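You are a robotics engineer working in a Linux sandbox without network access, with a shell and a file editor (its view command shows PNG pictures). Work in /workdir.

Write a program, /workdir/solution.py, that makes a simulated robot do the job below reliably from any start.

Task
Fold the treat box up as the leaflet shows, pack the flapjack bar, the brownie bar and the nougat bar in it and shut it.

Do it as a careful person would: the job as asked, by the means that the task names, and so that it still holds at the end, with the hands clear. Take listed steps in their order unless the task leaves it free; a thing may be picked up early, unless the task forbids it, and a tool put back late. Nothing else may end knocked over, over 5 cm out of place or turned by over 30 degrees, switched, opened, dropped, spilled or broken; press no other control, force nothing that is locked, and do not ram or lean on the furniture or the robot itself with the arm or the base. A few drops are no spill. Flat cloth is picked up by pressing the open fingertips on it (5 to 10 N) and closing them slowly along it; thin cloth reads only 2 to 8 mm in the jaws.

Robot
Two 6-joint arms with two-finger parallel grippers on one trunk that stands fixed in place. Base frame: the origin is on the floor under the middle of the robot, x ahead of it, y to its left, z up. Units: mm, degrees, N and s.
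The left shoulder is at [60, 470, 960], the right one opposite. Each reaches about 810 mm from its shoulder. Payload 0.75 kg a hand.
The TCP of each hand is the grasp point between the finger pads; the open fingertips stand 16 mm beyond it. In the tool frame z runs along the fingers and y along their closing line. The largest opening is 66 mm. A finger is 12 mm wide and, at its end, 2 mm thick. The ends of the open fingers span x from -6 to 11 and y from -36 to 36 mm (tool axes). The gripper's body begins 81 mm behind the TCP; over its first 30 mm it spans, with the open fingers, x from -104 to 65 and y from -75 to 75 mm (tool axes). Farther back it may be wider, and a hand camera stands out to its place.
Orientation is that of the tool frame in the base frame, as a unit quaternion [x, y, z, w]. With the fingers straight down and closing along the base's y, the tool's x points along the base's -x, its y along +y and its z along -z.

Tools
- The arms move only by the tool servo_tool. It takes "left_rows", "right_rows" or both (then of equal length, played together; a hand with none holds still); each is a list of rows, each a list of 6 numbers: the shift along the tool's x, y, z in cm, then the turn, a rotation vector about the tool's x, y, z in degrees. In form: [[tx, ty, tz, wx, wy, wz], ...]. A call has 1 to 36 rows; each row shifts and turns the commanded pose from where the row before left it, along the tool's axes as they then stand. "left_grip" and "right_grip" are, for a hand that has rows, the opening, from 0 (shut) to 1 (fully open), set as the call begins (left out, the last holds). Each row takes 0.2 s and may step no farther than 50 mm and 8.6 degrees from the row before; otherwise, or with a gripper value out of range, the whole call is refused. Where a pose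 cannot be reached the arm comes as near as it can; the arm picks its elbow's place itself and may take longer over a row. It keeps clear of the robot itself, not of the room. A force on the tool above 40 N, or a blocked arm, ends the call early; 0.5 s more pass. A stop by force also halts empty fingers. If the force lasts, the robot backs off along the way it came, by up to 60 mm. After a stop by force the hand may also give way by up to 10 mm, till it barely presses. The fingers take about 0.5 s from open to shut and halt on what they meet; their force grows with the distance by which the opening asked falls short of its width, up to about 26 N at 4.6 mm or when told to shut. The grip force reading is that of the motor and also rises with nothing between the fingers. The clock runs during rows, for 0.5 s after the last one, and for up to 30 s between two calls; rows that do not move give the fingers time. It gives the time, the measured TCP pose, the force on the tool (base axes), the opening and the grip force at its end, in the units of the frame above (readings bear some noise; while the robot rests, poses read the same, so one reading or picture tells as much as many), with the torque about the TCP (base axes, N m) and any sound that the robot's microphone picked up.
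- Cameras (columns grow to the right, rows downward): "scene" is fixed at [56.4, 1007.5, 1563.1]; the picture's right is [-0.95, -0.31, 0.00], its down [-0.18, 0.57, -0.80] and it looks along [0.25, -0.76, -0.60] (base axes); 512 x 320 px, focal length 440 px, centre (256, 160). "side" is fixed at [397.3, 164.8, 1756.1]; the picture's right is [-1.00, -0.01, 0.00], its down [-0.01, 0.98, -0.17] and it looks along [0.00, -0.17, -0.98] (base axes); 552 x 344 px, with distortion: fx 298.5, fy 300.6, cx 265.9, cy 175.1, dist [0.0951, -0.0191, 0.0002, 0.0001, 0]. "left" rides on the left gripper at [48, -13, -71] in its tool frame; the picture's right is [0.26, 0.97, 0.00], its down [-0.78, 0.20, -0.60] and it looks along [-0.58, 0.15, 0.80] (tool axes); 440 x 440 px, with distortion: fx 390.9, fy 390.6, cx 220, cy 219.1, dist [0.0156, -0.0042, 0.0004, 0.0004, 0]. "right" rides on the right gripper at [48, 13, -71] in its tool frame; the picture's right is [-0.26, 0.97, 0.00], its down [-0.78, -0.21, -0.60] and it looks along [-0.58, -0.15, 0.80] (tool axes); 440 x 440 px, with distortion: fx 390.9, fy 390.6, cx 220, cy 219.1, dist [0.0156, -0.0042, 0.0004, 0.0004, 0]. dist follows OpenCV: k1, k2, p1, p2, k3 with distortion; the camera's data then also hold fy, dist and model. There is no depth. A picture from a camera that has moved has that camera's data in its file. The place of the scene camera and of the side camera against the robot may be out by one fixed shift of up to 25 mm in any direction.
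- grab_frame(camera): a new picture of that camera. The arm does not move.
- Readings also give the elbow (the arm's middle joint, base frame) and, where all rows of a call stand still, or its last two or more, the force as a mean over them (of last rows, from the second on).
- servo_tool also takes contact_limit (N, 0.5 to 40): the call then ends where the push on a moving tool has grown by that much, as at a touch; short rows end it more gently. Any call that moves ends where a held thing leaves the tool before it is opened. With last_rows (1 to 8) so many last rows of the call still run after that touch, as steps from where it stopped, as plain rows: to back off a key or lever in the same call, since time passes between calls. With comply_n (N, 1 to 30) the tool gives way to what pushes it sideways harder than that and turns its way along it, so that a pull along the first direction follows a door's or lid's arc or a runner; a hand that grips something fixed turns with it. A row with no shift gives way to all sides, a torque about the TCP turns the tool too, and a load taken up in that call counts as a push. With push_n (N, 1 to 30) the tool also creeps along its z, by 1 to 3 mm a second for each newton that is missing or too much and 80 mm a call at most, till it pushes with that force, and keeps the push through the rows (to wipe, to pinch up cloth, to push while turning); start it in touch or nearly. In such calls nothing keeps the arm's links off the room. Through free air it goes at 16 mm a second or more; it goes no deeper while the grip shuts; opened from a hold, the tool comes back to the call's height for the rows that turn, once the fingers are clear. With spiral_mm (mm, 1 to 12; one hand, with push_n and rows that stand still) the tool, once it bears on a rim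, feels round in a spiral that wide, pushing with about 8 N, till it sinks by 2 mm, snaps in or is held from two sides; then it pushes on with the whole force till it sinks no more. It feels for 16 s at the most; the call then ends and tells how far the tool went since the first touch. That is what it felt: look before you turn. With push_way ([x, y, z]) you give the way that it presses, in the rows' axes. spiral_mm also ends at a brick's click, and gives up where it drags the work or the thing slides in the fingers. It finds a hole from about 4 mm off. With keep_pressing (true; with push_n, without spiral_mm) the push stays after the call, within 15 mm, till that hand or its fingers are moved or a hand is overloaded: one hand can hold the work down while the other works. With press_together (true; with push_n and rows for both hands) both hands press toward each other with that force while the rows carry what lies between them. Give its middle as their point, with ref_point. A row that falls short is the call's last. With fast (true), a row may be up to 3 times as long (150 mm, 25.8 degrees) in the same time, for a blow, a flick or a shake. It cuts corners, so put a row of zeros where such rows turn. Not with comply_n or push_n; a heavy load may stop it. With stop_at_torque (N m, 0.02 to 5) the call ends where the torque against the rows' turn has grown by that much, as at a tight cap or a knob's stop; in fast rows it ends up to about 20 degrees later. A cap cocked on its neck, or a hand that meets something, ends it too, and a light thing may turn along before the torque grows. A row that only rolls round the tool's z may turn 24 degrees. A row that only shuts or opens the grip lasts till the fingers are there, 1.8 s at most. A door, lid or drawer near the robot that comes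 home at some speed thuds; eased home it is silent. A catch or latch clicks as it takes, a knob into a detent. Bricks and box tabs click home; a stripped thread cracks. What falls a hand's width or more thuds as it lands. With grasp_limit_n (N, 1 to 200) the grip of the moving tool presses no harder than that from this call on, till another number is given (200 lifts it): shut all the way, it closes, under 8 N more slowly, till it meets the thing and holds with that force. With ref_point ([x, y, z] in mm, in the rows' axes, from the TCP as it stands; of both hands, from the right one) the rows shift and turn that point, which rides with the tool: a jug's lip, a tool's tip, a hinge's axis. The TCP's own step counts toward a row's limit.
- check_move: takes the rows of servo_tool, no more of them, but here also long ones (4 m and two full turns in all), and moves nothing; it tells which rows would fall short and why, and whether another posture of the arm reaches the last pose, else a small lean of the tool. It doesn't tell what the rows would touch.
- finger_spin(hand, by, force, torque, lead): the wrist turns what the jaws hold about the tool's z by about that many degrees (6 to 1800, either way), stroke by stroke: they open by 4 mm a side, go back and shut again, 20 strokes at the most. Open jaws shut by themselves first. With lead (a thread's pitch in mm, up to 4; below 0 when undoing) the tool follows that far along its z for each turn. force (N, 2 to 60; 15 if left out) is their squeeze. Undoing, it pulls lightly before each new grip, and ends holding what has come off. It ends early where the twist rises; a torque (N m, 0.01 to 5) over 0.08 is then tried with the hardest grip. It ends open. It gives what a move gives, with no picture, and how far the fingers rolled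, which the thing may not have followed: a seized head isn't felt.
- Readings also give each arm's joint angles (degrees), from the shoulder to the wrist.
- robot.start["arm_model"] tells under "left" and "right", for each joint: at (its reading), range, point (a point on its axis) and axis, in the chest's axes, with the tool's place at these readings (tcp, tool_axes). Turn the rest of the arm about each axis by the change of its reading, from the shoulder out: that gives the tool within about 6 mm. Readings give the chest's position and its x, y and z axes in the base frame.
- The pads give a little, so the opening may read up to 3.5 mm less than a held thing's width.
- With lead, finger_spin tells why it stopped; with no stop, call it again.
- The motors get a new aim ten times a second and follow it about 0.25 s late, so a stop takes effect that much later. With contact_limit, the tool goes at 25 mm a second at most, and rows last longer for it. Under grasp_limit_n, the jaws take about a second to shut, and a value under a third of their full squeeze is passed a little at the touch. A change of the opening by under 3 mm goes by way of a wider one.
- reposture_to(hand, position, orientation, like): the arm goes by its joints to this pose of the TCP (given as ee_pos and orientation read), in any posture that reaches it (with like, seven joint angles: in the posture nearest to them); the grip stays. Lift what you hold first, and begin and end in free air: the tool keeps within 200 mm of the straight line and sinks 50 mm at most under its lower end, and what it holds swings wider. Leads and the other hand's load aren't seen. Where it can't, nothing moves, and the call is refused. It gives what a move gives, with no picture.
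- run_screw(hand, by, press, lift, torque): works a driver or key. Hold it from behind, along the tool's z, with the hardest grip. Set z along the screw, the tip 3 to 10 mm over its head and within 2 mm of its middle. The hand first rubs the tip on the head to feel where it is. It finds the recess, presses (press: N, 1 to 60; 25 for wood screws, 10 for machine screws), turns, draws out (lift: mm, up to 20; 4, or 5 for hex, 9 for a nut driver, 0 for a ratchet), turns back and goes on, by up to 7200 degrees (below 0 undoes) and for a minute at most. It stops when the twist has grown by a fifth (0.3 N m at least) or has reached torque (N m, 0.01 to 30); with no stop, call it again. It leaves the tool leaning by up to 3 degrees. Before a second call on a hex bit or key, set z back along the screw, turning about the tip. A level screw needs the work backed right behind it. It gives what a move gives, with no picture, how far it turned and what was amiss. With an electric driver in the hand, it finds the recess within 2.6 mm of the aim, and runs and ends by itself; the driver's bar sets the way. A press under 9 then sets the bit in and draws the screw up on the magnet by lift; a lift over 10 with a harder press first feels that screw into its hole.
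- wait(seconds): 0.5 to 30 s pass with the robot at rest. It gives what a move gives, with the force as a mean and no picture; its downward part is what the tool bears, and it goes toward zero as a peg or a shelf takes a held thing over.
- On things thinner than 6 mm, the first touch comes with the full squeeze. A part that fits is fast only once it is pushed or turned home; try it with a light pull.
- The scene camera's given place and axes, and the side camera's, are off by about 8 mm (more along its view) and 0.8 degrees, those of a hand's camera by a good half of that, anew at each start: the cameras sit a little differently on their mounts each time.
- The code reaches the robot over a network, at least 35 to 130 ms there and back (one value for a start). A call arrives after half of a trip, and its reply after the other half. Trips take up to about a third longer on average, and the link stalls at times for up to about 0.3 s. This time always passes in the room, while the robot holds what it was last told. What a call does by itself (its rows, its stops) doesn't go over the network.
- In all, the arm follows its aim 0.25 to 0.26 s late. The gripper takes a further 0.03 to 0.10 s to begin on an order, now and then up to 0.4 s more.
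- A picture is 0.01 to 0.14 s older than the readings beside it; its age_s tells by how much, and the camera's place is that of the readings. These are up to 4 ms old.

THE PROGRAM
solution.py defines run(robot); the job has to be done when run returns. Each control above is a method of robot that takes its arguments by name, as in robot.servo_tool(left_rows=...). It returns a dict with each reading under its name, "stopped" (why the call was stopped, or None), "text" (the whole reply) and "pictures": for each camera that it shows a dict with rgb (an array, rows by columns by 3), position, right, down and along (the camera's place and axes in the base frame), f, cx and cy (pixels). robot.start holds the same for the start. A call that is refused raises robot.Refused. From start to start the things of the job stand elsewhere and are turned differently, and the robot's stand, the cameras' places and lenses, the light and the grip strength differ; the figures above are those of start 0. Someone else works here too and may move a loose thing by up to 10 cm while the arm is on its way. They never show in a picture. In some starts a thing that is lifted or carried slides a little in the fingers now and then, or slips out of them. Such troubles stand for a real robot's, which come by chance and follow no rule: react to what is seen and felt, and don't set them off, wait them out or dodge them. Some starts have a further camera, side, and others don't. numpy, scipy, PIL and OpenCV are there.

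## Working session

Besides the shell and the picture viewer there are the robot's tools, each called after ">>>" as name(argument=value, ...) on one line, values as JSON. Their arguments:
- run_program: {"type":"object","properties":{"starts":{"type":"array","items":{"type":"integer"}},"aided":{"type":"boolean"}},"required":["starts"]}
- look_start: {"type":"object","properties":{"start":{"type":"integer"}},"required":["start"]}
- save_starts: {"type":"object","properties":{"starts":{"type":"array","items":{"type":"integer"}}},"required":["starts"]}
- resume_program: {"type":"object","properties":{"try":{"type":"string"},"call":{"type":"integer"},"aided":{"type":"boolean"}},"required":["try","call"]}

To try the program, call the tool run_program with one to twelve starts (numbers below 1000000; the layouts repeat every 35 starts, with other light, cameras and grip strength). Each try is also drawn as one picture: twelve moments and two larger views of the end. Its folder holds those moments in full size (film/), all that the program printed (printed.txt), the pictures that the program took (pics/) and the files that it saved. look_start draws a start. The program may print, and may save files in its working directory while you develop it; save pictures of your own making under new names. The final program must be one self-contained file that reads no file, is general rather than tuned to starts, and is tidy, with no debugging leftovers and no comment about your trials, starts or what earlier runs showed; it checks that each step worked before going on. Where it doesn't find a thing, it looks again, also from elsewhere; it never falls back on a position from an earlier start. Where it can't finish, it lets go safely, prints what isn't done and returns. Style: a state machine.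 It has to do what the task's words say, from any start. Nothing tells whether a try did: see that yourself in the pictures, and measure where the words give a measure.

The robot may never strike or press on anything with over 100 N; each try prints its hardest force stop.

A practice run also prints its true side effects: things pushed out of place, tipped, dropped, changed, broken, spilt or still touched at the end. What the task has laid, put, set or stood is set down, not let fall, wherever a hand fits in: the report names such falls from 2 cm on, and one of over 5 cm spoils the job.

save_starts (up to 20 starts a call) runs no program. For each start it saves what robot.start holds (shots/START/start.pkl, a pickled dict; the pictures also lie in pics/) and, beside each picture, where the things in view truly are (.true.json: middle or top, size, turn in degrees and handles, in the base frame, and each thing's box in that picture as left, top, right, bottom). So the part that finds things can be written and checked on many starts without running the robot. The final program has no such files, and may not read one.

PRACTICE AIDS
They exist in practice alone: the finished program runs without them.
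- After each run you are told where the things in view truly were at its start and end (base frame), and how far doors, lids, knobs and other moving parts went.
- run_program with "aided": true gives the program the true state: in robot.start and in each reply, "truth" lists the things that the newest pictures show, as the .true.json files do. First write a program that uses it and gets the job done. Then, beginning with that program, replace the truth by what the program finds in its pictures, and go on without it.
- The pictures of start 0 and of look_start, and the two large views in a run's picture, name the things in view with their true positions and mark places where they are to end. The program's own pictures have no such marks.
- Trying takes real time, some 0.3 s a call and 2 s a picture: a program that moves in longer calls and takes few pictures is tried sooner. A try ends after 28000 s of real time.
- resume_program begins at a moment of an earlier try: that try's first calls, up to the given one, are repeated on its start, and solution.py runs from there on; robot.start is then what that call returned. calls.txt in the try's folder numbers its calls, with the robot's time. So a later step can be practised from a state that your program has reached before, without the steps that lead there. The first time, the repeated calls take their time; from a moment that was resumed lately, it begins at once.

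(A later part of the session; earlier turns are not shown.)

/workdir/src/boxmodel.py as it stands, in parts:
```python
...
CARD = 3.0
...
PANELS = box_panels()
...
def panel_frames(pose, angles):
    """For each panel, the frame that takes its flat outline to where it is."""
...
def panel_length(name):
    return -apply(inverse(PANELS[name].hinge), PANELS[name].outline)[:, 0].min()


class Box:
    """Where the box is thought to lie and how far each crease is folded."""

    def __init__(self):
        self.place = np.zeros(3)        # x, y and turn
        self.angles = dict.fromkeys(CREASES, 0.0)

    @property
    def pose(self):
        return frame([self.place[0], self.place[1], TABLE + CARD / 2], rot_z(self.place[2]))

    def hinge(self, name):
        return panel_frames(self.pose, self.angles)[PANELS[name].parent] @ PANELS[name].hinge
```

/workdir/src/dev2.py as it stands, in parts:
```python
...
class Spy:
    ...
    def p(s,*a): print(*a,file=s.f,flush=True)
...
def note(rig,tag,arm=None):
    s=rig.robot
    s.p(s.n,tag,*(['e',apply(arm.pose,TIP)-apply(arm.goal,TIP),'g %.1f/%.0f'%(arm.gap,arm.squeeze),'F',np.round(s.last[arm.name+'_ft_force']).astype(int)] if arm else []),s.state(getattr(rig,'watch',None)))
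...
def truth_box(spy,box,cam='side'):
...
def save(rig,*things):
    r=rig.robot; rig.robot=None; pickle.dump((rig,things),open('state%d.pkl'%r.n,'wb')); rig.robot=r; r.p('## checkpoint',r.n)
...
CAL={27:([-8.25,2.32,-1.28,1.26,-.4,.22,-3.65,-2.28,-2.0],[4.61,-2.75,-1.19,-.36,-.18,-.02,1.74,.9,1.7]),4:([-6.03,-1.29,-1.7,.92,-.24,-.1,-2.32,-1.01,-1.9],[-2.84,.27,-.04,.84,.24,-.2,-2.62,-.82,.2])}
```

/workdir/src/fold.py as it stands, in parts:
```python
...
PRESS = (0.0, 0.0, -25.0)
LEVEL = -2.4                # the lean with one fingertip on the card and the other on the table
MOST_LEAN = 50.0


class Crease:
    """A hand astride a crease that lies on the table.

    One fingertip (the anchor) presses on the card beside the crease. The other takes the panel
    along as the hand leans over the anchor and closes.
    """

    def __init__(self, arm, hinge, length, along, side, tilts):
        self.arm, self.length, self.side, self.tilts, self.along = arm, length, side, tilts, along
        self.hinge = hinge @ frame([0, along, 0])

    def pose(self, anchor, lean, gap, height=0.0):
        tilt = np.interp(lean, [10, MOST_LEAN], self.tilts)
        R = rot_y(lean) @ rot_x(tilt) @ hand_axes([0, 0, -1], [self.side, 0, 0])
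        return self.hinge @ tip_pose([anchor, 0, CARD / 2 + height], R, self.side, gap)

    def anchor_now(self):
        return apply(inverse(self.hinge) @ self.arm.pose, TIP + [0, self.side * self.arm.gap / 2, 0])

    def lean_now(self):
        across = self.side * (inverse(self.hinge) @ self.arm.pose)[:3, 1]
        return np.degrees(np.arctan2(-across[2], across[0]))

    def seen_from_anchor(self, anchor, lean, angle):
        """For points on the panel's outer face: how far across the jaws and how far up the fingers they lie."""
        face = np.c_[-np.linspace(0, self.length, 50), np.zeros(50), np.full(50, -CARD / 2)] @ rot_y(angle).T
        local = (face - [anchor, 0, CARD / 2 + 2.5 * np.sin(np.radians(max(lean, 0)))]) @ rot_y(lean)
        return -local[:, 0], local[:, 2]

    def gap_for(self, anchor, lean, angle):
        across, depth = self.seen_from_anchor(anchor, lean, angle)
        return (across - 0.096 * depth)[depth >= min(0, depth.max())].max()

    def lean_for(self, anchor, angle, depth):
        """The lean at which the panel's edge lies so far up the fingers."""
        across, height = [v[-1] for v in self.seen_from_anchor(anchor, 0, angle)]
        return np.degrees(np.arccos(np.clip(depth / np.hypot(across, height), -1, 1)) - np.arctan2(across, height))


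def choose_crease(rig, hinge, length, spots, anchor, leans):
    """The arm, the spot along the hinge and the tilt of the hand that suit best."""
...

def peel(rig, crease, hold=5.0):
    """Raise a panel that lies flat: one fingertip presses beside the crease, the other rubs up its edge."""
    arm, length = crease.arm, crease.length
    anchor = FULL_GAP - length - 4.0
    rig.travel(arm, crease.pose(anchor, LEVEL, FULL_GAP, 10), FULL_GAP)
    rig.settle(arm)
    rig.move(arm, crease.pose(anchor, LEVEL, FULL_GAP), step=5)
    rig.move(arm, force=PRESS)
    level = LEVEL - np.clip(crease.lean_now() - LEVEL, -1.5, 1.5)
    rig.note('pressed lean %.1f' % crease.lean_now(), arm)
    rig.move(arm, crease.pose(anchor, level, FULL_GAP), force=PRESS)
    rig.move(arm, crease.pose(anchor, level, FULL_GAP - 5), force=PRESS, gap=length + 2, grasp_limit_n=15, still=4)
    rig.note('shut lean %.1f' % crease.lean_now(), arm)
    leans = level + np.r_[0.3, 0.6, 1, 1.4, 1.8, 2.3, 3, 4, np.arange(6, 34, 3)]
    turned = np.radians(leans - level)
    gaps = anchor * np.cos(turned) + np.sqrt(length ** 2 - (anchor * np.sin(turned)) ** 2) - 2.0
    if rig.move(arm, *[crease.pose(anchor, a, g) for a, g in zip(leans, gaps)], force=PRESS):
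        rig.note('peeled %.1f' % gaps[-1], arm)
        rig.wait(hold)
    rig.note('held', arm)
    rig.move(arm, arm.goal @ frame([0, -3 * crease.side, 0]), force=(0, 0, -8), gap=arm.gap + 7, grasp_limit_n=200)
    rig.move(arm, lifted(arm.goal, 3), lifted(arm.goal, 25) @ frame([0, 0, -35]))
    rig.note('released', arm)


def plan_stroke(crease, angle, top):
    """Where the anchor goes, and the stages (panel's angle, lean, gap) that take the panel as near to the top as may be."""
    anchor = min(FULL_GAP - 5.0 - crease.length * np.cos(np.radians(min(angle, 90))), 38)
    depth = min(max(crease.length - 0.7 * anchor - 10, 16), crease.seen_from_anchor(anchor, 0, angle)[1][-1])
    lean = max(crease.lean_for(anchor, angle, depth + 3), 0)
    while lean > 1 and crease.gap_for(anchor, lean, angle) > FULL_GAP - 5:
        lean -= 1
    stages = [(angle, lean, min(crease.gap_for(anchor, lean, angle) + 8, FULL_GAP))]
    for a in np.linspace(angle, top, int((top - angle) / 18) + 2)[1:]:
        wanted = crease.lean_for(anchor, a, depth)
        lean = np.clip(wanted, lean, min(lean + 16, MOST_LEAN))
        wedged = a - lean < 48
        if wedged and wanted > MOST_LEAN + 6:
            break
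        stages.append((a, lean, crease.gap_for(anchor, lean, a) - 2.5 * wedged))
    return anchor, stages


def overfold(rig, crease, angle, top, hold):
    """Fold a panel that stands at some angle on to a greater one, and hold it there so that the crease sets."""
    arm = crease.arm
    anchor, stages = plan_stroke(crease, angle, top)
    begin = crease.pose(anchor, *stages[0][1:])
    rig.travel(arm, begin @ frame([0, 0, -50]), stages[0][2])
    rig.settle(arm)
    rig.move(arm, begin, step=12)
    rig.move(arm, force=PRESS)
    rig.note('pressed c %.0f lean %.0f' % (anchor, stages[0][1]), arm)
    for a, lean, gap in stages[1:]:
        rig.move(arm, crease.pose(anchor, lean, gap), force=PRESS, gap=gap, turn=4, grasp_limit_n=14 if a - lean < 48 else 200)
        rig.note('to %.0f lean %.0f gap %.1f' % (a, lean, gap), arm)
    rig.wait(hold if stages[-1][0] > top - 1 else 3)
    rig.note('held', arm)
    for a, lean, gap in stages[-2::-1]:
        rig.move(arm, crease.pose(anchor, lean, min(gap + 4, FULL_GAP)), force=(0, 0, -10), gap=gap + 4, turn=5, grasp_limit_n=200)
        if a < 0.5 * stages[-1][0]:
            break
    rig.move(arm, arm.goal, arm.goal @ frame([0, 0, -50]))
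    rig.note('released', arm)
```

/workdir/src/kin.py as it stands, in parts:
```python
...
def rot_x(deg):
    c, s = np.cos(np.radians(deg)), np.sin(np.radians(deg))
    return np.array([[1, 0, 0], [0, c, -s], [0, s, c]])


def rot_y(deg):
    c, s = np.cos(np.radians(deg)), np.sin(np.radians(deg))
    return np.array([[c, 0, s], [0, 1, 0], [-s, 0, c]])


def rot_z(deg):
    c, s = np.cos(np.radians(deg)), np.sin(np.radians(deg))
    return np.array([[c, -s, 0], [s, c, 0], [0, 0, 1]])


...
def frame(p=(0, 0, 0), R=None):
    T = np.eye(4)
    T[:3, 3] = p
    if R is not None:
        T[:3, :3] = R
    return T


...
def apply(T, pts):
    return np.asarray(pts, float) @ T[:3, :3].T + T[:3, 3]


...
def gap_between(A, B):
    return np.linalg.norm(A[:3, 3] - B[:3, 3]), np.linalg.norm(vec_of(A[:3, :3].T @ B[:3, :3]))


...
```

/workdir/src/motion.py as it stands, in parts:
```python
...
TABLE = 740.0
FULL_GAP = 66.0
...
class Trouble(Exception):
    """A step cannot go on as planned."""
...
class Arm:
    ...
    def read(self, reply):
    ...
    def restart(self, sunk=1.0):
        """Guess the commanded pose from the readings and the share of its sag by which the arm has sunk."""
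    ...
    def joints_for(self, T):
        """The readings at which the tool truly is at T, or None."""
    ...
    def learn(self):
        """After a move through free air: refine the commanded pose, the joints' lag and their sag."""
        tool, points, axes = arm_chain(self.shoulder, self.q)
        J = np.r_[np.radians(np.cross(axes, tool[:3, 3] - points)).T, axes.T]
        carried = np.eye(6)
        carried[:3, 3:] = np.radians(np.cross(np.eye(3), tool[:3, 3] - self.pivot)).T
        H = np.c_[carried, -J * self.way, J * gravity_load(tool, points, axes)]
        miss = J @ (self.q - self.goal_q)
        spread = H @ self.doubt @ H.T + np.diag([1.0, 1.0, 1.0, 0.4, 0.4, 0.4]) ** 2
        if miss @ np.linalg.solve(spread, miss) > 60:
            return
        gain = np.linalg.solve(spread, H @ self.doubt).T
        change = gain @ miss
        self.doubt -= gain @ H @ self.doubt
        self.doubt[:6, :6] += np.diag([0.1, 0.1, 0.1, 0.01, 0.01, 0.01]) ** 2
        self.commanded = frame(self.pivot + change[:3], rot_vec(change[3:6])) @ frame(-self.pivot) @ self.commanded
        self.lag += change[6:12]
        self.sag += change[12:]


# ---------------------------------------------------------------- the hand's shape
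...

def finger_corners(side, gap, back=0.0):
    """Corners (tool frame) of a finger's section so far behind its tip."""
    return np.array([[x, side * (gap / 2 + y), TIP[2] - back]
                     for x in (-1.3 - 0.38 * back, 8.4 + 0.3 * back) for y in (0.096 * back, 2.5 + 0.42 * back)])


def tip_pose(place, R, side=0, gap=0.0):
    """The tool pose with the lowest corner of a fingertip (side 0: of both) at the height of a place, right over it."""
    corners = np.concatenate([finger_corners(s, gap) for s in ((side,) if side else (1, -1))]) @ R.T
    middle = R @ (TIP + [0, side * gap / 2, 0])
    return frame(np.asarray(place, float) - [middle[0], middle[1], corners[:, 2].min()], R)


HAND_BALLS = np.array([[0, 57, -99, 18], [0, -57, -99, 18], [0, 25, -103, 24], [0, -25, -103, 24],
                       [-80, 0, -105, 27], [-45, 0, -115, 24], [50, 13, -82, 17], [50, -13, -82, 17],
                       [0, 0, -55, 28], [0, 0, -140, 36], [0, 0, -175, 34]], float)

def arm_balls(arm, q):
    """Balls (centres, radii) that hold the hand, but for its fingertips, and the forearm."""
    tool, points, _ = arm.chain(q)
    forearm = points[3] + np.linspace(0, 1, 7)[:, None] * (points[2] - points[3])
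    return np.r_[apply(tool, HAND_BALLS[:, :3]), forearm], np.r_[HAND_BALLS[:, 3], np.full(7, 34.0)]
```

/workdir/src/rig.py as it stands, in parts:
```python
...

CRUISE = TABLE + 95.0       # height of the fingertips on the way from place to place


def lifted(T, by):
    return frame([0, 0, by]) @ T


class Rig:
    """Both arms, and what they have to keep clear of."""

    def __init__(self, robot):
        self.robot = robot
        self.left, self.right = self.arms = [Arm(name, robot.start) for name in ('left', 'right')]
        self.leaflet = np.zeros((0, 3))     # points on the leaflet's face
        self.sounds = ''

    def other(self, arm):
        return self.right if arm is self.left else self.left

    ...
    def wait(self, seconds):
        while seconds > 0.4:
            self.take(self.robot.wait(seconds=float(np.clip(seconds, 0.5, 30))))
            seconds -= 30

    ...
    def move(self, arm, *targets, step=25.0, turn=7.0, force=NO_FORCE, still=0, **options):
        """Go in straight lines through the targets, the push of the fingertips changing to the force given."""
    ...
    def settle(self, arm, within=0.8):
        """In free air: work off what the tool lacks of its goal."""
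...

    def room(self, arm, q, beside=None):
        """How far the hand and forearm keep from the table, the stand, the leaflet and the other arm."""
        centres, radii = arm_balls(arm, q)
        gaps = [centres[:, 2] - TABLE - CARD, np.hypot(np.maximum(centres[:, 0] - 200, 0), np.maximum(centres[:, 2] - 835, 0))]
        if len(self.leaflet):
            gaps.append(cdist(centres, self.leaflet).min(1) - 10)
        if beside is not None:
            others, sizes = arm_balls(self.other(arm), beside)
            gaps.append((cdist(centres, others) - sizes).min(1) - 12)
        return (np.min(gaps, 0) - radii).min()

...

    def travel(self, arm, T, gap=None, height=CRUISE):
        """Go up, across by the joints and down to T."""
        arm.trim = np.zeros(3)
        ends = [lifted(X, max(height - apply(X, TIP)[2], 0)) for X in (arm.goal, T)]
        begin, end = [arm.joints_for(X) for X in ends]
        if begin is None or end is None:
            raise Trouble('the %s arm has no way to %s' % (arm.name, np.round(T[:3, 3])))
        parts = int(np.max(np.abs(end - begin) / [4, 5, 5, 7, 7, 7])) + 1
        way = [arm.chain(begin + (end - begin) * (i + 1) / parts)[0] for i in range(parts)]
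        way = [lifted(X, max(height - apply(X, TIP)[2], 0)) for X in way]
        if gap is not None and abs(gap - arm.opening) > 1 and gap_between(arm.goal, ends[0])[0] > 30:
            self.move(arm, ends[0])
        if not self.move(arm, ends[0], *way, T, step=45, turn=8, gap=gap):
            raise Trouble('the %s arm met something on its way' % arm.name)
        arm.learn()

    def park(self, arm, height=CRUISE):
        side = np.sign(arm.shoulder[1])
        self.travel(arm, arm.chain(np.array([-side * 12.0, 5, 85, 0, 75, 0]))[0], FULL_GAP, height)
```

>>> resume_program(try="019_start4", call=28, aided=true)

```text
start 4: the program ran to its end; ended at 89 s after 20 calls; force stops 0; side effects: treat box is still touched; treat box left side is still touched; picture: runs/020_start4/film.png
truly, at the start (base frame, mm): treat box middle [401.0, 48.0, 741.0], turned 4.0 degrees; flapjack bar middle [337.0, -173.0, 752.0], turned 42.0 degrees; treat box inside top [401.0, 50.0, 743.0], turned 4.0 degrees; brownie bar middle [468.0, -188.0, 752.0], turned 67.0 degrees; nougat bar middle [657.0, -158.0, 749.0], turned 159.0 degrees; treat box left side middle [280.0, 40.0, 741.0], turned to 0.0 degrees (shut 90.0, open 0.0); treat box left back ear middle [273.0, 150.0, 741.0], turned to 0.0 degrees (shut 90.0, open 0.0); treat box back wall middle [394.0, 159.0, 741.0], turned to 0.0 degrees (shut 90.0, open 0.0); treat box inner wall middle [412.0, -116.0, 741.0], turned to -0.0 degrees (shut 90.0, open 0.0); treat box front wall middle [408.0, -62.0, 742.0], turned to 0.0 degrees (shut 90.0, open 0.0); treat box left front ear middle [288.0, -72.0, 741.0], turned to -0.0 degrees (shut 90.0, open 0.0); treat box wall top middle [410.0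, -90.0, 742.0], turned to -0.0 degrees (shut 90.0, open 0.0); treat box left lid wing middle [276.0, 260.0, 741.0], turned to 0.0 degrees (shut 90.0, open 0.0); treat box lid middle [386.0, 264.0, 741.0], turned to 0.0 degrees (shut 90.0, open 0.0); treat box right side middle [521.0, 56.0, 741.0], turned to -0.0 degrees (shut 90.0, open 0.0); treat box right back ear middle [514.0, 166.0, 741.0], turned to 0.0 degrees (shut 90.0, open 0.0)
truly, at the end (base frame, mm): treat box middle [407.0, 47.0, 741.0], turned 4.0 degrees; flapjack bar middle [339.0, -175.0, 752.0], turned 40.0 degrees; treat box inside top [407.0, 49.0, 743.0], turned 4.0 degrees; brownie bar middle [471.0, -189.0, 752.0], turned 65.0 degrees; nougat bar middle [657.0, -158.0, 749.0], turned 159.0 degrees; treat box left side middle [289.0, 40.0, 752.0], turned to 26.3 degrees (shut 90.0, open 0.0); treat box left front ear middle [297.0, -72.0, 752.0], turned to -0.2 degrees (shut 90.0, open 0.0); treat box left back ear middle [283.0, 150.0, 752.0], turned to 0.0 degrees (shut 90.0, open 0.0); treat box front wall middle [414.0, -63.0, 742.0], turned to 0.2 degrees (shut 90.0, open 0.0); treat box back wall middle [400.0, 158.0, 742.0], turned to 0.2 degrees (shut 90.0, open 0.0); treat box wall top middle [416.0, -91.0, 742.0], turned to -0.2 degrees (shut 90.0, open 0.0); treat box inner wall middle [418.0, -117.0, 742.0], turned to -0.2 degrees (shut 90.0, open 0.0); treat box left lid wing middle [283.0, 259.0, 742.0], turned to 0.0 degrees (shut 90.0, open 0.0); treat box right side middle [528.0, 55.0, 742.0], turned to 0.1 degrees (shut 90.0, open 0.0); treat box lid middle [394.0, 263.0, 742.0], turned to -0.2 degrees (shut 90.0, open 0.0); treat box right front ear middle [535.0,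 -57.0, 742.0], turned to 0.2 degrees (shut 90.0, open 0.0)
truly, parts that move: treat box left side turns from 90 (shut) to 0 (open) degrees: 0 at the start, 0 to 47.7 on the way, 26.3 at the end; treat box left back ear turns from 90 (shut) to 0 (open) degrees: 0 at the start, 0 to 0.1 on the way, 0 at the end; treat box back wall turns from 90 (shut) to 0 (open) degrees: 0 at the start, 0 to 0.2 on the way, 0.2 at the end; treat box inner wall turns from 90 (shut) to 0 (open) degrees: -0 at the start, -0.2 to -0 on the way, -0.2 at the end; treat box front wall turns from 90 (shut) to 0 (open) degrees: 0 at the start, 0 to 0.2 on the way, 0.2 at the end; treat box left front ear turns from 90 (shut) to 0 (open) degrees: -0 at the start, -0.2 to -0 on the way, -0.2 at the end; treat box wall top turns from 90 (shut) to 0 (open) degrees: -0 at the start, -0.2 to -0 on the way, -0.2 at the end; treat box left lid wing turns from 90 (shut) to 0 (open) degrees: 0 at the start, 0 to 0 on the way, 0 at the end
```

```bash
cd /workdir; cat runs/020*/out.txt | sed 's/  */ /g'
```

```text
8 pressed e [-0.3 0.4 -0.6] g 66.0/0 F [-2 2 25] [401, 49] 4 L=24
9 lim 12 c 16.7 e [ 1.5 0.3 -0.4] g 58.4/10 F [-4 7 23] [401, 49] 4 L=24
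10 c 16.7 e [ 1.5 0.3 -0.6] g 58.4/9 F [-4 8 24] [401, 49] 4 L=24
11 c 16.5 e [ 1.5 0.4 -0.4] g 58.1/10 F [-4 6 24] [401, 49] 4 L=24
12 c 16.5 e [ 1.4 0.5 -0.7] g 58.1/10 F [-2 3 25] [401, 49] 4 L=24
13 lim 18 c 16.8 e [-2.2 -0. -0.6] g 58.1/16 F [-7 10 26] [401, 48] 4 L=24
14 c 16.6 e [-2.4 0. -0.5] g 58.1/16 F [-7 9 26] [401, 48] 4 L=24
15 c 16.8 e [-2.2 -0.3 -0.4] g 58.1/15 F [-7 10 27] [402, 48] 4 L=24
16 c 16.7 e [-2.2 -0.4 -0.4] g 57.8/16 F [-6 9 27] [402, 48] 4 L=24
17 lim 26 c 12.1 e [-3.1 -0.6 -0.2] g 50.2/16 F [-7 10 27] [404, 48] 4 L=26
18 c 4.9 e [-5.3 -1.2 -0.1] g 40.3/23 F [-6 7 28] [407, 48] 4 L=26
19 c 5.2 e [-5. -1.7 0.1] g 40.3/23 F [-5 5 27] [407, 47] 4 L=26
20 c 5.2 e [-4.9 -1.7 0.1] g 40.3/23 F [-5 5 28] [407, 47] 4 L=26
```

```bash
cd /workdir; cat > solution.py <<'EOF'
import sys; sys.path.insert(0,'/workdir/src')
from fold import *
from dev2 import *
def run(robot):
    spy=Spy(robot); rig=Rig(spy); box=Box()
    for a,c in zip(rig.arms,CAL[4]): a.errors[:9]=c; a.restart()
    name='left side'; rig.watch=[name]; truth_box(spy,box); a=box.angles[name]
    c=choose_crease(rig,box.hinge(name),panel_length(name),(0,60),17,(0,25,50)); arm=c.arm
    anchor=17; P=(0,0,-25)
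    rig.travel(arm,c.pose(anchor,0,66,50),66); rig.travel(arm,c.pose(anchor,0,66,30),66); rig.settle(arm)
    rig.move(arm,c.pose(anchor,0,66),step=10); rig.move(arm,force=P); rig.note('pressed',arm)
    rig.move(arm,c.pose(anchor,0,59),force=P,gap=0,grasp_limit_n=8,still=5); rig.note('shut',arm)
    d=c.seen_from_anchor(anchor,0,a)[1][-1]; A=np.arange(a,140); Ls=[c.lean_for(anchor,x,d) for x in A]
    for lean in range(10,56,5):
        th=np.interp(lean,Ls,A); g=c.gap_for(anchor,lean,th)
        rig.move(arm,c.pose(anchor,lean,g),force=P,turn=3); rig.note('lean %d th %.0f g %.1f c %.1f'%(lean,th,g,c.anchor_now()[0]),arm)
        if lean in (30,45): spy.grab_frame(camera='left')
    for g in (32,24,16):
        rig.move(arm,c.pose(anchor,55,g),force=P,gap=g,grasp_limit_n=200,still=2); rig.note('g %d c %.1f'%(g,c.anchor_now()[0]),arm)
EOF
```

```text
(no output)
```

>>> resume_program(try="019_start4", call=28, aided=true)

```text
start 4: the program ran to its end; ended at 82 s after 24 calls; force stops 0; side effects: treat box is still touched; treat box left side is still touched; treat box back is still touched; picture: runs/021_start4/film.png
truly, at the start (base frame, mm): treat box middle [401.0, 48.0, 741.0], turned 4.0 degrees; flapjack bar middle [337.0, -173.0, 752.0], turned 42.0 degrees; treat box inside top [401.0, 50.0, 743.0], turned 4.0 degrees; brownie bar middle [468.0, -188.0, 752.0], turned 67.0 degrees; nougat bar middle [657.0, -158.0, 749.0], turned 159.0 degrees; treat box left side middle [280.0, 40.0, 741.0], turned to 0.0 degrees (shut 90.0, open 0.0); treat box left back ear middle [273.0, 150.0, 741.0], turned to 0.0 degrees (shut 90.0, open 0.0); treat box back wall middle [394.0, 159.0, 741.0], turned to 0.0 degrees (shut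 90.0, open 0.0); treat box inner wall middle [412.0, -116.0, 741.0], turned to -0.0 degrees (shut 90.0, open 0.0); treat box front wall middle [408.0, -62.0, 742.0], turned to 0.0 degrees (shut 90.0, open 0.0); treat box left front ear middle [288.0, -72.0, 741.0], turned to -0.0 degrees (shut 90.0, open 0.0); treat box wall top middle [410.0, -90.0, 742.0], turned to -0.0 degrees (shut 90.0, open 0.0); treat box left lid wing middle [276.0, 260.0, 741.0], turned to 0.0 degrees (shut 90.0, open 0.0); treat box lid middle [386.0, 264.0, 741.0], turned to 0.0 degrees (shut 90.0, open 0.0); treat box right side middle [521.0, 56.0, 741.0], turned to -0.0 degrees (shut 90.0, open 0.0); treat box right back ear middle [514.0, 166.0, 741.0], turned to 0.0 degrees (shut 90.0, open 0.0)
truly, at the end (base frame, mm): treat box middle [408.0, 44.0, 741.0], turned 4.0 degrees; flapjack bar middle [341.0, -177.0, 752.0], turned 38.0 degrees; brownie bar middle [472.0, -192.0, 752.0], turned 63.0 degrees; nougat bar middle [657.0, -158.0, 749.0], turned 159.0 degrees; treat box left back ear middle [317.0, 149.0, 762.0], turned to -0.1 degrees (shut 90.0, open 0.0); treat box left side middle [325.0, 39.0, 762.0], turned to 122.7 degrees (shut 90.0, open 0.0); treat box back wall middle [400.0, 155.0, 741.0], turned to 0.1 degrees (shut 90.0, open 0.0); treat box left lid wing middle [283.0, 256.0, 742.0], turned to 0.0 degrees (shut 90.0, open 0.0); treat box left front ear middle [332.0, -73.0, 762.0], turned to -0.0 degrees (shut 90.0, open 0.0); treat box lid middle [393.0, 260.0, 742.0], turned to -0.1 degrees (shut 90.0, open 0.0); treat box front wall middle [415.0, -66.0, 742.0], turned to -0.0 degrees (shut 90.0, open 0.0); treat box right back ear middle [521.0, 162.0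, 742.0], turned to 0.1 degrees (shut 90.0, open 0.0); treat box right side middle [528.0, 53.0, 742.0], turned to 0.5 degrees (shut 90.0, open 0.0); treat box wall top middle [417.0, -94.0, 742.0], turned to -0.0 degrees (shut 90.0, open 0.0); treat box inner wall middle [419.0, -120.0, 742.0], turned to -0.0 degrees (shut 90.0, open 0.0); treat box right lid wing middle [503.0, 271.0, 742.0], turned to 0.2 degrees (shut 90.0, open 0.0)
truly, parts that move: treat box left side turns from 90 (shut) to 0 (open) degrees: 0 at the start, 0 to 134 on the way, 122.7 at the end; treat box left back ear turns from 90 (shut) to 0 (open) degrees: 0 at the start, -0.1 to 0.1 on the way, -0.1 at the end; treat box back wall turns from 90 (shut) to 0 (open) degrees: 0 at the start, 0 to 0.3 on the way, 0.1 at the end; treat box inner wall turns from 90 (shut) to 0 (open) degrees: -0 at the start, -0 to -0 on the way, -0 at the end; treat box front wall turns from 90 (shut) to 0 (open) degrees: 0 at the start, 0 to 0 on the way, -0 at the end; treat box left front ear turns from 90 (shut) to 0 (open) degrees: -0 at the start, -0 to -0 on the way, -0 at the end; treat box wall top turns from 90 (shut) to 0 (open) degrees: -0 at the start, -0.1 to -0 on the way, -0 at the end; treat box left lid wing turns from 90 (shut) to 0 (open) degrees: 0 at the start, 0 to 0 on the way, 0 at the end
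```

```bash
cd /workdir; cat runs/021*/out.txt | sed 's/  */ /g'; ls runs/021*/pics
```

```text
8 pressed e [-0.9 2.3 -0.4] g 65.7/0 F [-2 2 27] [401, 49] 4 L=24
9 shut e [-0.8 2.4 -0.6] g 58.4/7 F [-6 7 25] [401, 48] 4 L=24
10 lean 10 th 38 g 58.3 c 15.9 e [-0.3 2. -0.9] g 56.4/6 F [-8 10 25] [401, 48] 4 L=38
11 lean 15 th 44 g 57.0 c 16.0 e [-0.2 1.7 -0.8] g 55.1/7 F [-8 11 25] [402, 48] 4 L=45
12 lean 20 th 51 g 55.6 c 15.9 e [-0.2 1.4 -1. ] g 53.5/7 F [-4 5 25] [402, 48] 4 L=52
13 lean 25 th 58 g 54.0 c 16.1 e [-0.1 1.3 -1.4] g 51.8/6 F [-7 8 25] [402, 48] 4 L=59
14 lean 30 th 65 g 52.2 c 15.8 e [-0.1 0.6 -1.3] g 49.5/6 F [-8 8 26] [402, 48] 4 L=67
16 lean 35 th 72 g 50.3 c 15.0 e [-0.6 0.2 -1.4] g 46.9/8 F [-8 9 25] [402, 48] 4 L=73
17 lean 40 th 78 g 48.3 c 15.0 e [-0.6 -0.3 -1.6] g 44.6/6 F [-7 8 25] [402, 48] 4 L=80
18 lean 45 th 85 g 46.3 c 14.8 e [ 1. -0.7 -3.4] g 37.0/2 F [-4 2 20] [402, 48] 4 L=96
20 lean 50 th 91 g 44.1 c 12.3 e [ 3.5 -0.4 -9.9] g 18.2/0 F [-4 2 15] [401, 48] 4 L=121
21 lean 55 th 97 g 42.0 c 7.7 e [ 1.4 0.4 -12.8] g 4.3/12 F [-12 7 18] [403, 47] 4 L=134
22 g 32 c 10.0 e [-6.1 -0.7 -1.6] g 29.0/0 F [-13 11 29] [403, 47] 4 L=109
23 g 24 c 10.0 e [-6.3 -1.9 -1.1] g 21.8/0 F [-14 11 29] [404, 46] 4 L=117
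24 g 16 c 13.0 e [-4. -4.2 0.1] g 16.2/0 F [-15 9 29] [408, 44] 4 L=123
039_side.json
039_side.png
056_left.json
056_left.png
061_left.json
061_left.png
```

```bash
cd /workdir; for r in 018_start4 018_start27 017_start4 017_start27; do echo $r; grep -E -A1 "==|shut" runs/$r/out.txt | grep -v "^--" | sed 's/  */ /g' | cut -c1-100 | head -16; done
```

```text
018_start4
== left side left 60 1 (0, -10)
10 shut e [-2.7 1.2 -0.2] g 59.4/9 F [-3 4 20] [399, 48] 4 L=0
11 peeled 58.7 e [-0.1 -0.1 -1.1] g 58.4/9 F [-4 5 18] [399, 48] 4 L=21
== right side left -60 -1 (0, 0)
25 shut e [ 2. -1.8 0.5] g 60.7/10 F [ 9 -7 10] [394, 52] 5 R=0
26 peeled 59.9 e [ 0. 0.5 -0.6] g 59.4/9 F [ 8 -6 12] [394, 52] 5 R=22
== left lid wing left 0 1 (0, 0)
39 shut e [-0.7 0.9 -0.8] g 61.4/9 F [-6 4 22] [395, 53] 5 LW=0
40 peeled 59.8 e [-0.2 -0.4 -1.1] g 59.4/10 F [-7 4 19] [395, 53] 5 LW=27
== right lid wing left 30 -1 (0, 0)
52 shut e [1.6 0.3 0.3] g 60.4/9 F [ 4 -1 10] [393, 54] 5 RW=0
53 peeled 58.9 e [-6.6 -0.2 -3.2] g 40.3/0 F [ 0 -2 12] [394, 55] 5 RW=2
== lid flap left 0 -1 (0, 0)
66 shut e [-0.8 3.1 -0.4] g 57.1/10 F [-8 5 23] [398, 58] 4 flap=0
67 peeled 55.9 e [-0.3 -0. -1. ] g 55.4/10 F [-7 3 20] [398, 58] 4 flap=25
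018_start27
== left side left 60 -1 (0, -20)
10 shut e [-0.5 0.4 -0.2] g 60.7/9 F [-5 6 19] [446, 50] 0 L=0
11 peeled 59.9 e [ 3. -0.3 -2.1] g 49.7/0 F [-2 3 14] [445, 50] 0 L=0
== right side left -60 -1 (20, 0)
25 shut e [1.8 1.7 0.7] g 59.9/8 F [11 -6 11] [432, 53] 0 R=0
26 peeled 59.2 e [-5.1 0.8 -1.9] g 48.8/0 F [ 7 -4 13] [432, 54] 0 R=0
== left lid wing left 0 1 (0, 0)
40 shut e [-0.6 0.8 -0.3] g 61.6/9 F [-11 4 27] [441, 55] 0 LW=0
41 peeled 60.0 e [ 0. 0.1 -0.6] g 59.6/9 F [-9 4 22] [441, 54] 0 LW=27
== right lid wing left 0 -1 (0, -10)
56 shut e [2.6 0.8 0.6] g 59.6/9 F [ 8 -2 12] [438, 58] 1 RW=1
57 peeled 58.2 e [-4.9 0.9 -1.7] g 49.5/0 F [ 2 -3 12] [438, 58] 2 RW=3
== lid flap left 0 -1 (0, 0)
71 shut e [-1.5 3.4 0. ] g 61.6/9 F [-5 4 22] [442, 63] 1 flap=0
72 peeled 59.9 e [ 0.1 0.1 -0.5] g 59.4/9 F [-7 4 18] [442, 63] 1 flap=27
017_start4
== left side left 60 1 (0, -10)
9 pressed e [ 0.7 -1.3 -0.3] g 65.7/0 F [-2 2 25] [401, 48] 4 L=0
10 shut e [-1.8 -1.6 -0.1] g 61.1/12 F [-3 5 24] [399, 48] 4 L=0
11 peeled 54.4 e [-9.8 -1.5 -4. ] g 44.6/13 F [-12 10 28] [400, 48] 4 L=53
== right side left -60 -1 (10, 0)
 !! 37 ['stops so far: 1, the hardest at 43 N']
43 shut e [3.6 0. 0.6] g 59.4/11 F [14 -9 15] [410, 44] 3 R=0
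 !! 44 ['stops so far: 2, the hardest at 43 N', 'stopped in row 21 (left hand): the force on the too
== left lid wing left 0 1 (0, 0)
 !! 52 ['stops so far: 2, the hardest at 43 N']
58 shut e [-2.3 0.9 -0.7] g 61.1/12 F [-9 5 34] [405, 45] 4 LW=0
 !! 59 ['stops so far: 2, the hardest at 43 N']
== right lid wing left 30 -1 (0, 0)
 !! 85 ['stops so far: 3, the hardest at 46 N']
91 shut e [ 1.8 -0.2 0.5] g 59.7/12 F [ 8 -3 17] [420, 37] 1 RW=1
 !! 92 ['stops so far: 3, the hardest at 46 N']
017_start27
== left side left 60 -1 (0, -20)
9 pressed e [-0.8 0.5 -0. ] g 66.1/0 F [ 2 1 27] [447, 51] 0 L=0
10 shut e [-1.2 0.3 0. ] g 59.2/12 F [-4 4 26] [445, 51] 0 L=0
11 peeled 53.5 e [-7.2 -1. -3.3] g 44.5/11 F [-13 9 27] [447, 50] 0 L=52
```

```bash
cd /workdir; python3 - <<'EOF'
import re
s=open('src/motion.py').read()
s=s.replace('''        """After a move through free air: refine the commanded pose, the joints' lag and their sag."""''','''        """After a move through free air: refine the commanded pose, the joints' lag and their sag.

        Tells whether the arm was where it was expected.
        """''')
s=s.replace('''        spread = H @ self.doubt @ H.T + np.diag([1.0, 1.0, 1.0, 0.4, 0.4, 0.4]) ** 2
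        if miss @ np.linalg.solve(spread, miss) > 60:
            return
        gain = np.linalg.solve(spread, H @ self.doubt).T''','''        noise = np.diag([1.0, 1.0, 1.0, 0.4, 0.4, 0.4]) ** 2
        expected = miss @ np.linalg.solve(H @ self.doubt @ H.T + noise, miss) < 60
        if not expected:
            self.pivot, H[:, :6] = tool[:3, 3], np.eye(6)
            self.doubt[:6, :6] += 400 * noise
        gain = np.linalg.solve(H @ self.doubt @ H.T + noise, H @ self.doubt).T''')
s=s.replace('''        self.sag += change[12:]
''','''        self.sag += change[12:]
        return expected
''')
s=s.replace('''    """Balls (centres, radii) that hold''','''    """Balls (centre and radius) that hold''')
s=s.replace("    return np.r_[apply(tool, HAND_BALLS[:, :3]), forearm], np.r_[HAND_BALLS[:, 3], np.full(7, 34.0)]","    return np.c_[np.r_[apply(tool, HAND_BALLS[:, :3]), forearm], np.r_[HAND_BALLS[:, 3], np.full(7, 34.0)]]")
s=s.replace("[0, 0, -55, 28], ","")
s=s.replace('''def finger_corners(''','''def leaning(heading, lean, roll):
    """The tool's axes with the fingers pointing down and toward a heading; with no roll the camera is on top."""
    return rot_z(heading) @ rot_y(-lean) @ rot_x(180) @ rot_z(roll)


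def finger_corners(''')
open('src/motion.py','w').write(s)

s=open('src/boxmodel.py').read()
s=s.replace('''class Box:''','''def spread_points(outline, step=15.0):
    """Points along an outline and along smaller copies of it."""
    rings = [outline.mean(0) + share * (outline - outline.mean(0)) for share in (1, 0.66, 0.33)]
    return np.concatenate([np.linspace(a, b, int(np.linalg.norm(b - a) / step) + 1, endpoint=False)
                           for ring in rings for a, b in zip(ring, np.roll(ring, -1, 0))])


PANEL_POINTS = {name: spread_points(panel.outline) for name, panel in PANELS.items()}


class Box:''')
s+='''
    def raised_points(self, **changes):
        """Points on the panels that are off the table."""
        frames = panel_frames(self.pose, {**self.angles, **changes})
        points = np.concatenate([apply(frames[name], PANEL_POINTS[name]) for name in PANELS])
        return points[points[:, 2] > TABLE + 12]
'''
open('src/boxmodel.py','w').write(s)

s=open('src/rig.py').read()
a=s.index('    def room('); b=s.index('    def travel(')
s=s[:a]+'''    def room(self, arm, q, obstacles):
        """How far the hand and forearm keep from the table, the stand, the leaflet and further obstacles (balls)."""
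        balls = arm_balls(arm, q)
        others = np.r_[as_balls(self.leaflet, 10), obstacles]
        gaps = np.c_[balls[:, 2] - TABLE - CARD, np.hypot(np.maximum(balls[:, 0] - 200, 0), np.maximum(balls[:, 2] - 835, 0)),
                     cdist(balls[:, :3], others[:, :3]) - others[:, 3]]
        return (gaps.min(1) - balls[:, 3]).min()

    def strain(self, arm, poses, obstacles=NOTHING):
        """How near a run of poses comes to the arm's limits and to obstacles: 0 is easy, inf is impossible."""
        worst, last = 0.0, None
        for T in poses:
            q = arm.joints_for(T)
            if q is None or (last is not None and np.abs(q - last).max() > 100):
                return np.inf
            margins = [(67 - q[1]) / 8, (q[2] - 22) / 15, (q[4] - 10) / 20, (122 - q[4]) / 10,
                       (150 - abs(q[3])) / 40, (170 - abs(q[5])) / 25]
            if min(margins) >= 0:
                margins.append(self.room(arm, q, obstacles) / 15)
            if min(margins) < 0:
                return np.inf
            worst, last = max(worst, (np.maximum(1 - np.array(margins), 0) ** 2).sum()), q
        return worst

'''+s[b:]
s=s.replace('''class Rig:''','''def as_balls(points, radius=2.0):
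    return np.c_[points, np.full(len(points), radius)]


def swept(arm, poses):
    """The room that an arm takes up in a run of poses."""
    return np.concatenate([arm_balls(arm, arm.joints_for(T)) for T in poses]) + [0, 0, 0, 8]


class Rig:''')
s=s.replace("from place to place\n","from place to place\nNOTHING = np.zeros((0, 4))\n")
s=s.replace('''        arm.learn()
''','''        if not arm.learn():
            self.move(arm, T)
''')
s=s.replace('''        if gap is not None and abs(gap - arm.opening) > 1 and gap_between(arm.goal, ends[0])[0] > 30:
            self.move(arm, ends[0])
''','''        if gap_between(arm.goal, ends[0])[0] > 20:
            self.move(arm, ends[0])
            arm.learn()
''')
open('src/rig.py','w').write(s)

s=open('src/fold.py').read()
s=s[:s.index('def peel(')].replace('LEVEL = -2.4 ','LEVEL = -3.3 ')
s+='''def plan_stroke(crease, angle, top):
    """Where the anchor goes, and two runs of stages (panel's angle, lean, gap).

    In the first run the panel's edge is wedged against the finger, in the second it slides along it.
    """
    anchor = min(FULL_GAP - 4.5 - crease.length * np.cos(np.radians(min(angle, 90))), 38)
    depth = crease.seen_from_anchor(anchor, LEVEL, angle)[1][-1]
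    depth = min(depth, max(crease.length - 0.7 * anchor - 10, 16))
    lean = max(crease.lean_for(anchor, angle, depth + 3), LEVEL)
    while lean > LEVEL + 1 and crease.gap_for(anchor, lean, angle) > FULL_GAP - 5:
        lean -= 1
    wedged, sliding = [(angle, lean, crease.gap_for(anchor, lean, angle))], []
    while angle - lean < SLIDING and lean < MOST_LEAN - 3:
        angle += 4.0
        lean = max(lean, crease.lean_for(anchor, angle, depth))
        wedged.append((angle, lean, crease.gap_for(anchor, lean, angle)))
    if angle - lean >= SLIDING - 3 and top > angle:
        for angle in np.linspace(angle, top, int((top - angle) / 22) + 2)[1:]:
            lean = np.clip(crease.lean_for(anchor, angle, depth), lean, min(lean + 16, MOST_LEAN))
            sliding.append((angle, lean, crease.gap_for(anchor, lean, angle)))
    return anchor, wedged, sliding


def fold_stroke(rig, crease, angle, top):
    """Fold a panel on from the angle it has, toward the top, and hold it there so that the crease sets."""
    arm = crease.arm
    anchor, wedged, sliding = plan_stroke(crease, angle, top)
    _, lean, snug = wedged[0]
    wide = min(snug + 9, FULL_GAP)
    slack = wide - snug if angle < FLAT else 0.0
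    begin = crease.pose(anchor, lean, wide)
    rig.travel(arm, begin @ frame([0, 0, -12 - crease.length * np.sin(np.radians(min(angle, 90)))]), wide)
    rig.settle(arm)
    rig.move(arm, begin, step=10)
    going = rig.move(arm, force=PRESS)
    if angle < FLAT:
        lean -= np.clip(crease.lean_now() - lean, -1.5, 1.5)
        rig.move(arm, crease.pose(anchor, lean, wide), force=PRESS)
        crease.hinge = crease.hinge @ frame([-slack, 0, 0])
    if len(wedged) > 1:
        rig.move(arm, crease.pose(anchor, lean, snug - 1), force=PRESS, gap=wedged[-1][2] - 6, grasp_limit_n=9, still=5)
        rig.note('shut %.1f lean %.1f' % (snug, crease.lean_now()), arm)
        going = rig.move(arm, *[crease.pose(anchor, lean, gap - 2) for _, lean, gap in wedged[1:]], force=PRESS, turn=4)
        rig.note('wedged %.0f %.0f %.1f' % wedged[-1], arm)
    passed = wedged[::-5][::-1]
    for stage in sliding:
        if going:
            going = rig.move(arm, crease.pose(anchor, *stage[1:]), force=PRESS, gap=stage[2], turn=4, grasp_limit_n=200)
            passed.append(stage)
    if going:
        rig.wait(SET_TIME)
    rig.note('held %.0f %.0f %.1f' % passed[-1], arm)
    for reached, lean, gap in passed[-2::-1] or passed:
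        gap = min(gap + 8, FULL_GAP)
        rig.move(arm, crease.pose(anchor, lean, gap), force=(0, 0, -10), gap=gap, turn=5, grasp_limit_n=200)
        if reached < springs_back_to(passed[-1][0]):
            break
    rig.move(arm, arm.goal, arm.goal @ frame([0, 0, -50]))
    rig.note('released', arm)
'''
s=s.replace('''MOST_LEAN = 50.0
''','''MOST_LEAN = 50.0
FLAT = 7.0
SLIDING = 44.0              # a panel this steep to the closing line slides along the finger
SET_TIME = 5.0


def springs_back_to(angle):
    return 0.62 * (angle - 8.7)


def overfold_for(angle):
    return angle / 0.62 + 8.7
''')
open('src/fold.py','w').write(s)
EOF
cat > src/ears.py <<'EOF'
from fold import *

# ---------------------------------------------------------------- one hand holds the box down, the other folds

HOLD = (0.0, 0.0, -28.0)


def choose_hold(rig, box, arm, spots, obstacles):
    """The best pose, with its cost, in which the open fingertips can press on the card at one of the spots."""
    toward = box.place[2] - 90 * np.sign(arm.shoulder[1])
    options = [(i / 20 + (swing / 90) ** 2 + (lean / 90) ** 2 + roll / 3600, spot, swing, lean, roll)
               for (i, spot), swing, lean, roll in product(enumerate(spots), (0, 25, -25, 50, -50), (10, 20, 30, 40), (0, 180))]
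    best, least = None, np.inf
    for cost, spot, swing, lean, roll in sorted(options):
        if cost >= least:
            break
        T = tip_pose(apply(box.pose, [*spot, CARD / 2]), leaning(toward + swing, lean, roll), 0, FULL_GAP)
        cost += rig.strain(arm, [T, lifted(T, 90)], obstacles)
        if cost < least:
            best, least = T, cost
    return best, least


def choose_pair(rig, box, worker, ways, spots, obstacles):
    """Of some ways (cost, poses) for the working hand, the best one together with a hold for the other hand."""
    ranked = sorted(((cost + rig.strain(worker, poses[::3] + poses[-1:], obstacles), poses) for cost, poses in ways),
                    key=lambda way: way[0])
    best, least = None, np.inf
    for cost, poses in ranked[:8]:
        if cost >= least:
            break
        taken = np.r_[as_balls(box.raised_points()), swept(worker, poses[::3] + poses[-1:])]
        hold, more = choose_hold(rig, box, rig.other(worker), spots, taken)
        if cost + more < least:
            best, least = (poses, hold), cost + more
    if best is None:
        raise Trouble('the two hands find no room at the box')
    return best


def hold_down(rig, arm, T):
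    rig.travel(arm, lifted(T, 55), FULL_GAP)
    rig.move(arm, T, step=14)
    rig.move(arm, force=HOLD)


def let_go(rig, arm):
    rig.move(arm, arm.goal, arm.goal, lifted(arm.goal, 70))


def ear_pose(hinge, angle, R, clear=0.0):
    """The shut fingers against the outer face of a standing ear."""
    face = hinge @ frame(R=rot_y(angle))
    spot = apply(face, [-33, 0, -CARD / 2])
    T = tip_pose(spot, R)
    corners = np.concatenate([finger_corners(side, 0, back) for side in (1, -1) for back in (0, 22)])
    return frame(-face[:3, 2] * (clear + ((apply(T, corners) - spot) @ face[:3, 2]).max())) @ T


def fold_ear(rig, box, name, top):
    """Sweep an ear of a standing side inward, beyond where it is to stay."""
    worker = rig.right if 'front' in name else rig.left
    end = np.sign(worker.shoulder[1])
    hinge, angle = box.hinge(name), box.angles[name]
    away = hinge[:3, 3] - worker.shoulder
    ways = []
    for swing, lean, roll in product((0, 35, -35), (10, 20, 30, 40), (0, 45, -45, 90, -90, 135, -135, 180)):
        R = leaning(np.degrees(np.arctan2(away[1], away[0])) + swing, lean, roll)
        ways.append(((lean / 60) ** 2 + abs(roll) / 2000,
                     [ear_pose(hinge, angle, R, 9)] + [ear_pose(hinge, a, R) for a in np.linspace(angle, top, 16)]))
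    poses, hold = choose_pair(rig, box, worker, ways, [(x, -end * y) for y in (30, 55, 0, 112) for x in (0, 35, -35)],
                              as_balls(box.raised_points()))
    hold_down(rig, rig.other(worker), hold)
    rig.travel(worker, lifted(poses[0], 35), 0)
    rig.move(worker, poses[0], step=12)
    if rig.move(worker, *poses[1:]):
        rig.wait(SET_TIME)
        rig.note('ear held', worker)
        rig.move(worker, *poses[:max(int(15 * (springs_back_to(top) - 20 - angle) / (top - angle)), 0) or None:-2])
    rig.move(worker, lifted(worker.goal, 60))
    let_go(rig, rig.other(worker))
    rig.note('ear released', worker)
EOF
cat > solution.py <<'EOF'
import sys; sys.path.insert(0,'/workdir/src')
from ears import *
from dev2 import *
def run(robot):
    spy=Spy(robot); rig=Rig(spy); box=Box(); truth_box(spy,box,None)
    s=27 if box.place[0]>440 else 4
    for a,c in zip(rig.arms,CAL[s]): a.errors[:9]=c; a.restart()
    for a in rig.arms: rig.park(a)
    old=None
    for name,spots,want in [('right side',(0,60,-60),87),('right lid wing',(0,30),93),('left side',(0,60,-60),87),('left lid wing',(0,),93),('lid flap',(0,50,-50),93)]:
        rig.watch=[name]
        for k in range(4):
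            truth_box(spy,box); a=box.angles[name]
            if a>=want-5: break
            c=choose_crease(rig,box.hinge(name),panel_length(name),spots,25,(0,25,50))
            if old is not None and c.arm is not old: rig.park(old)
            old=c.arm
            spy.p('==',name,c.arm.name,c.along,c.side,c.tilts)
            fold_stroke(rig,c,a,overfold_for(want))
    rig.park(old); save(rig,box); rig.watch=None
    for name in ('left back ear','right back ear','left front ear','right front ear'):
        truth_box(spy,box); t=time.time()
        fold_ear(rig,box,name,overfold_for(88))
        for a in rig.arms: rig.park(a)
    save(rig,box)
EOF
```

```text
(no output)
```

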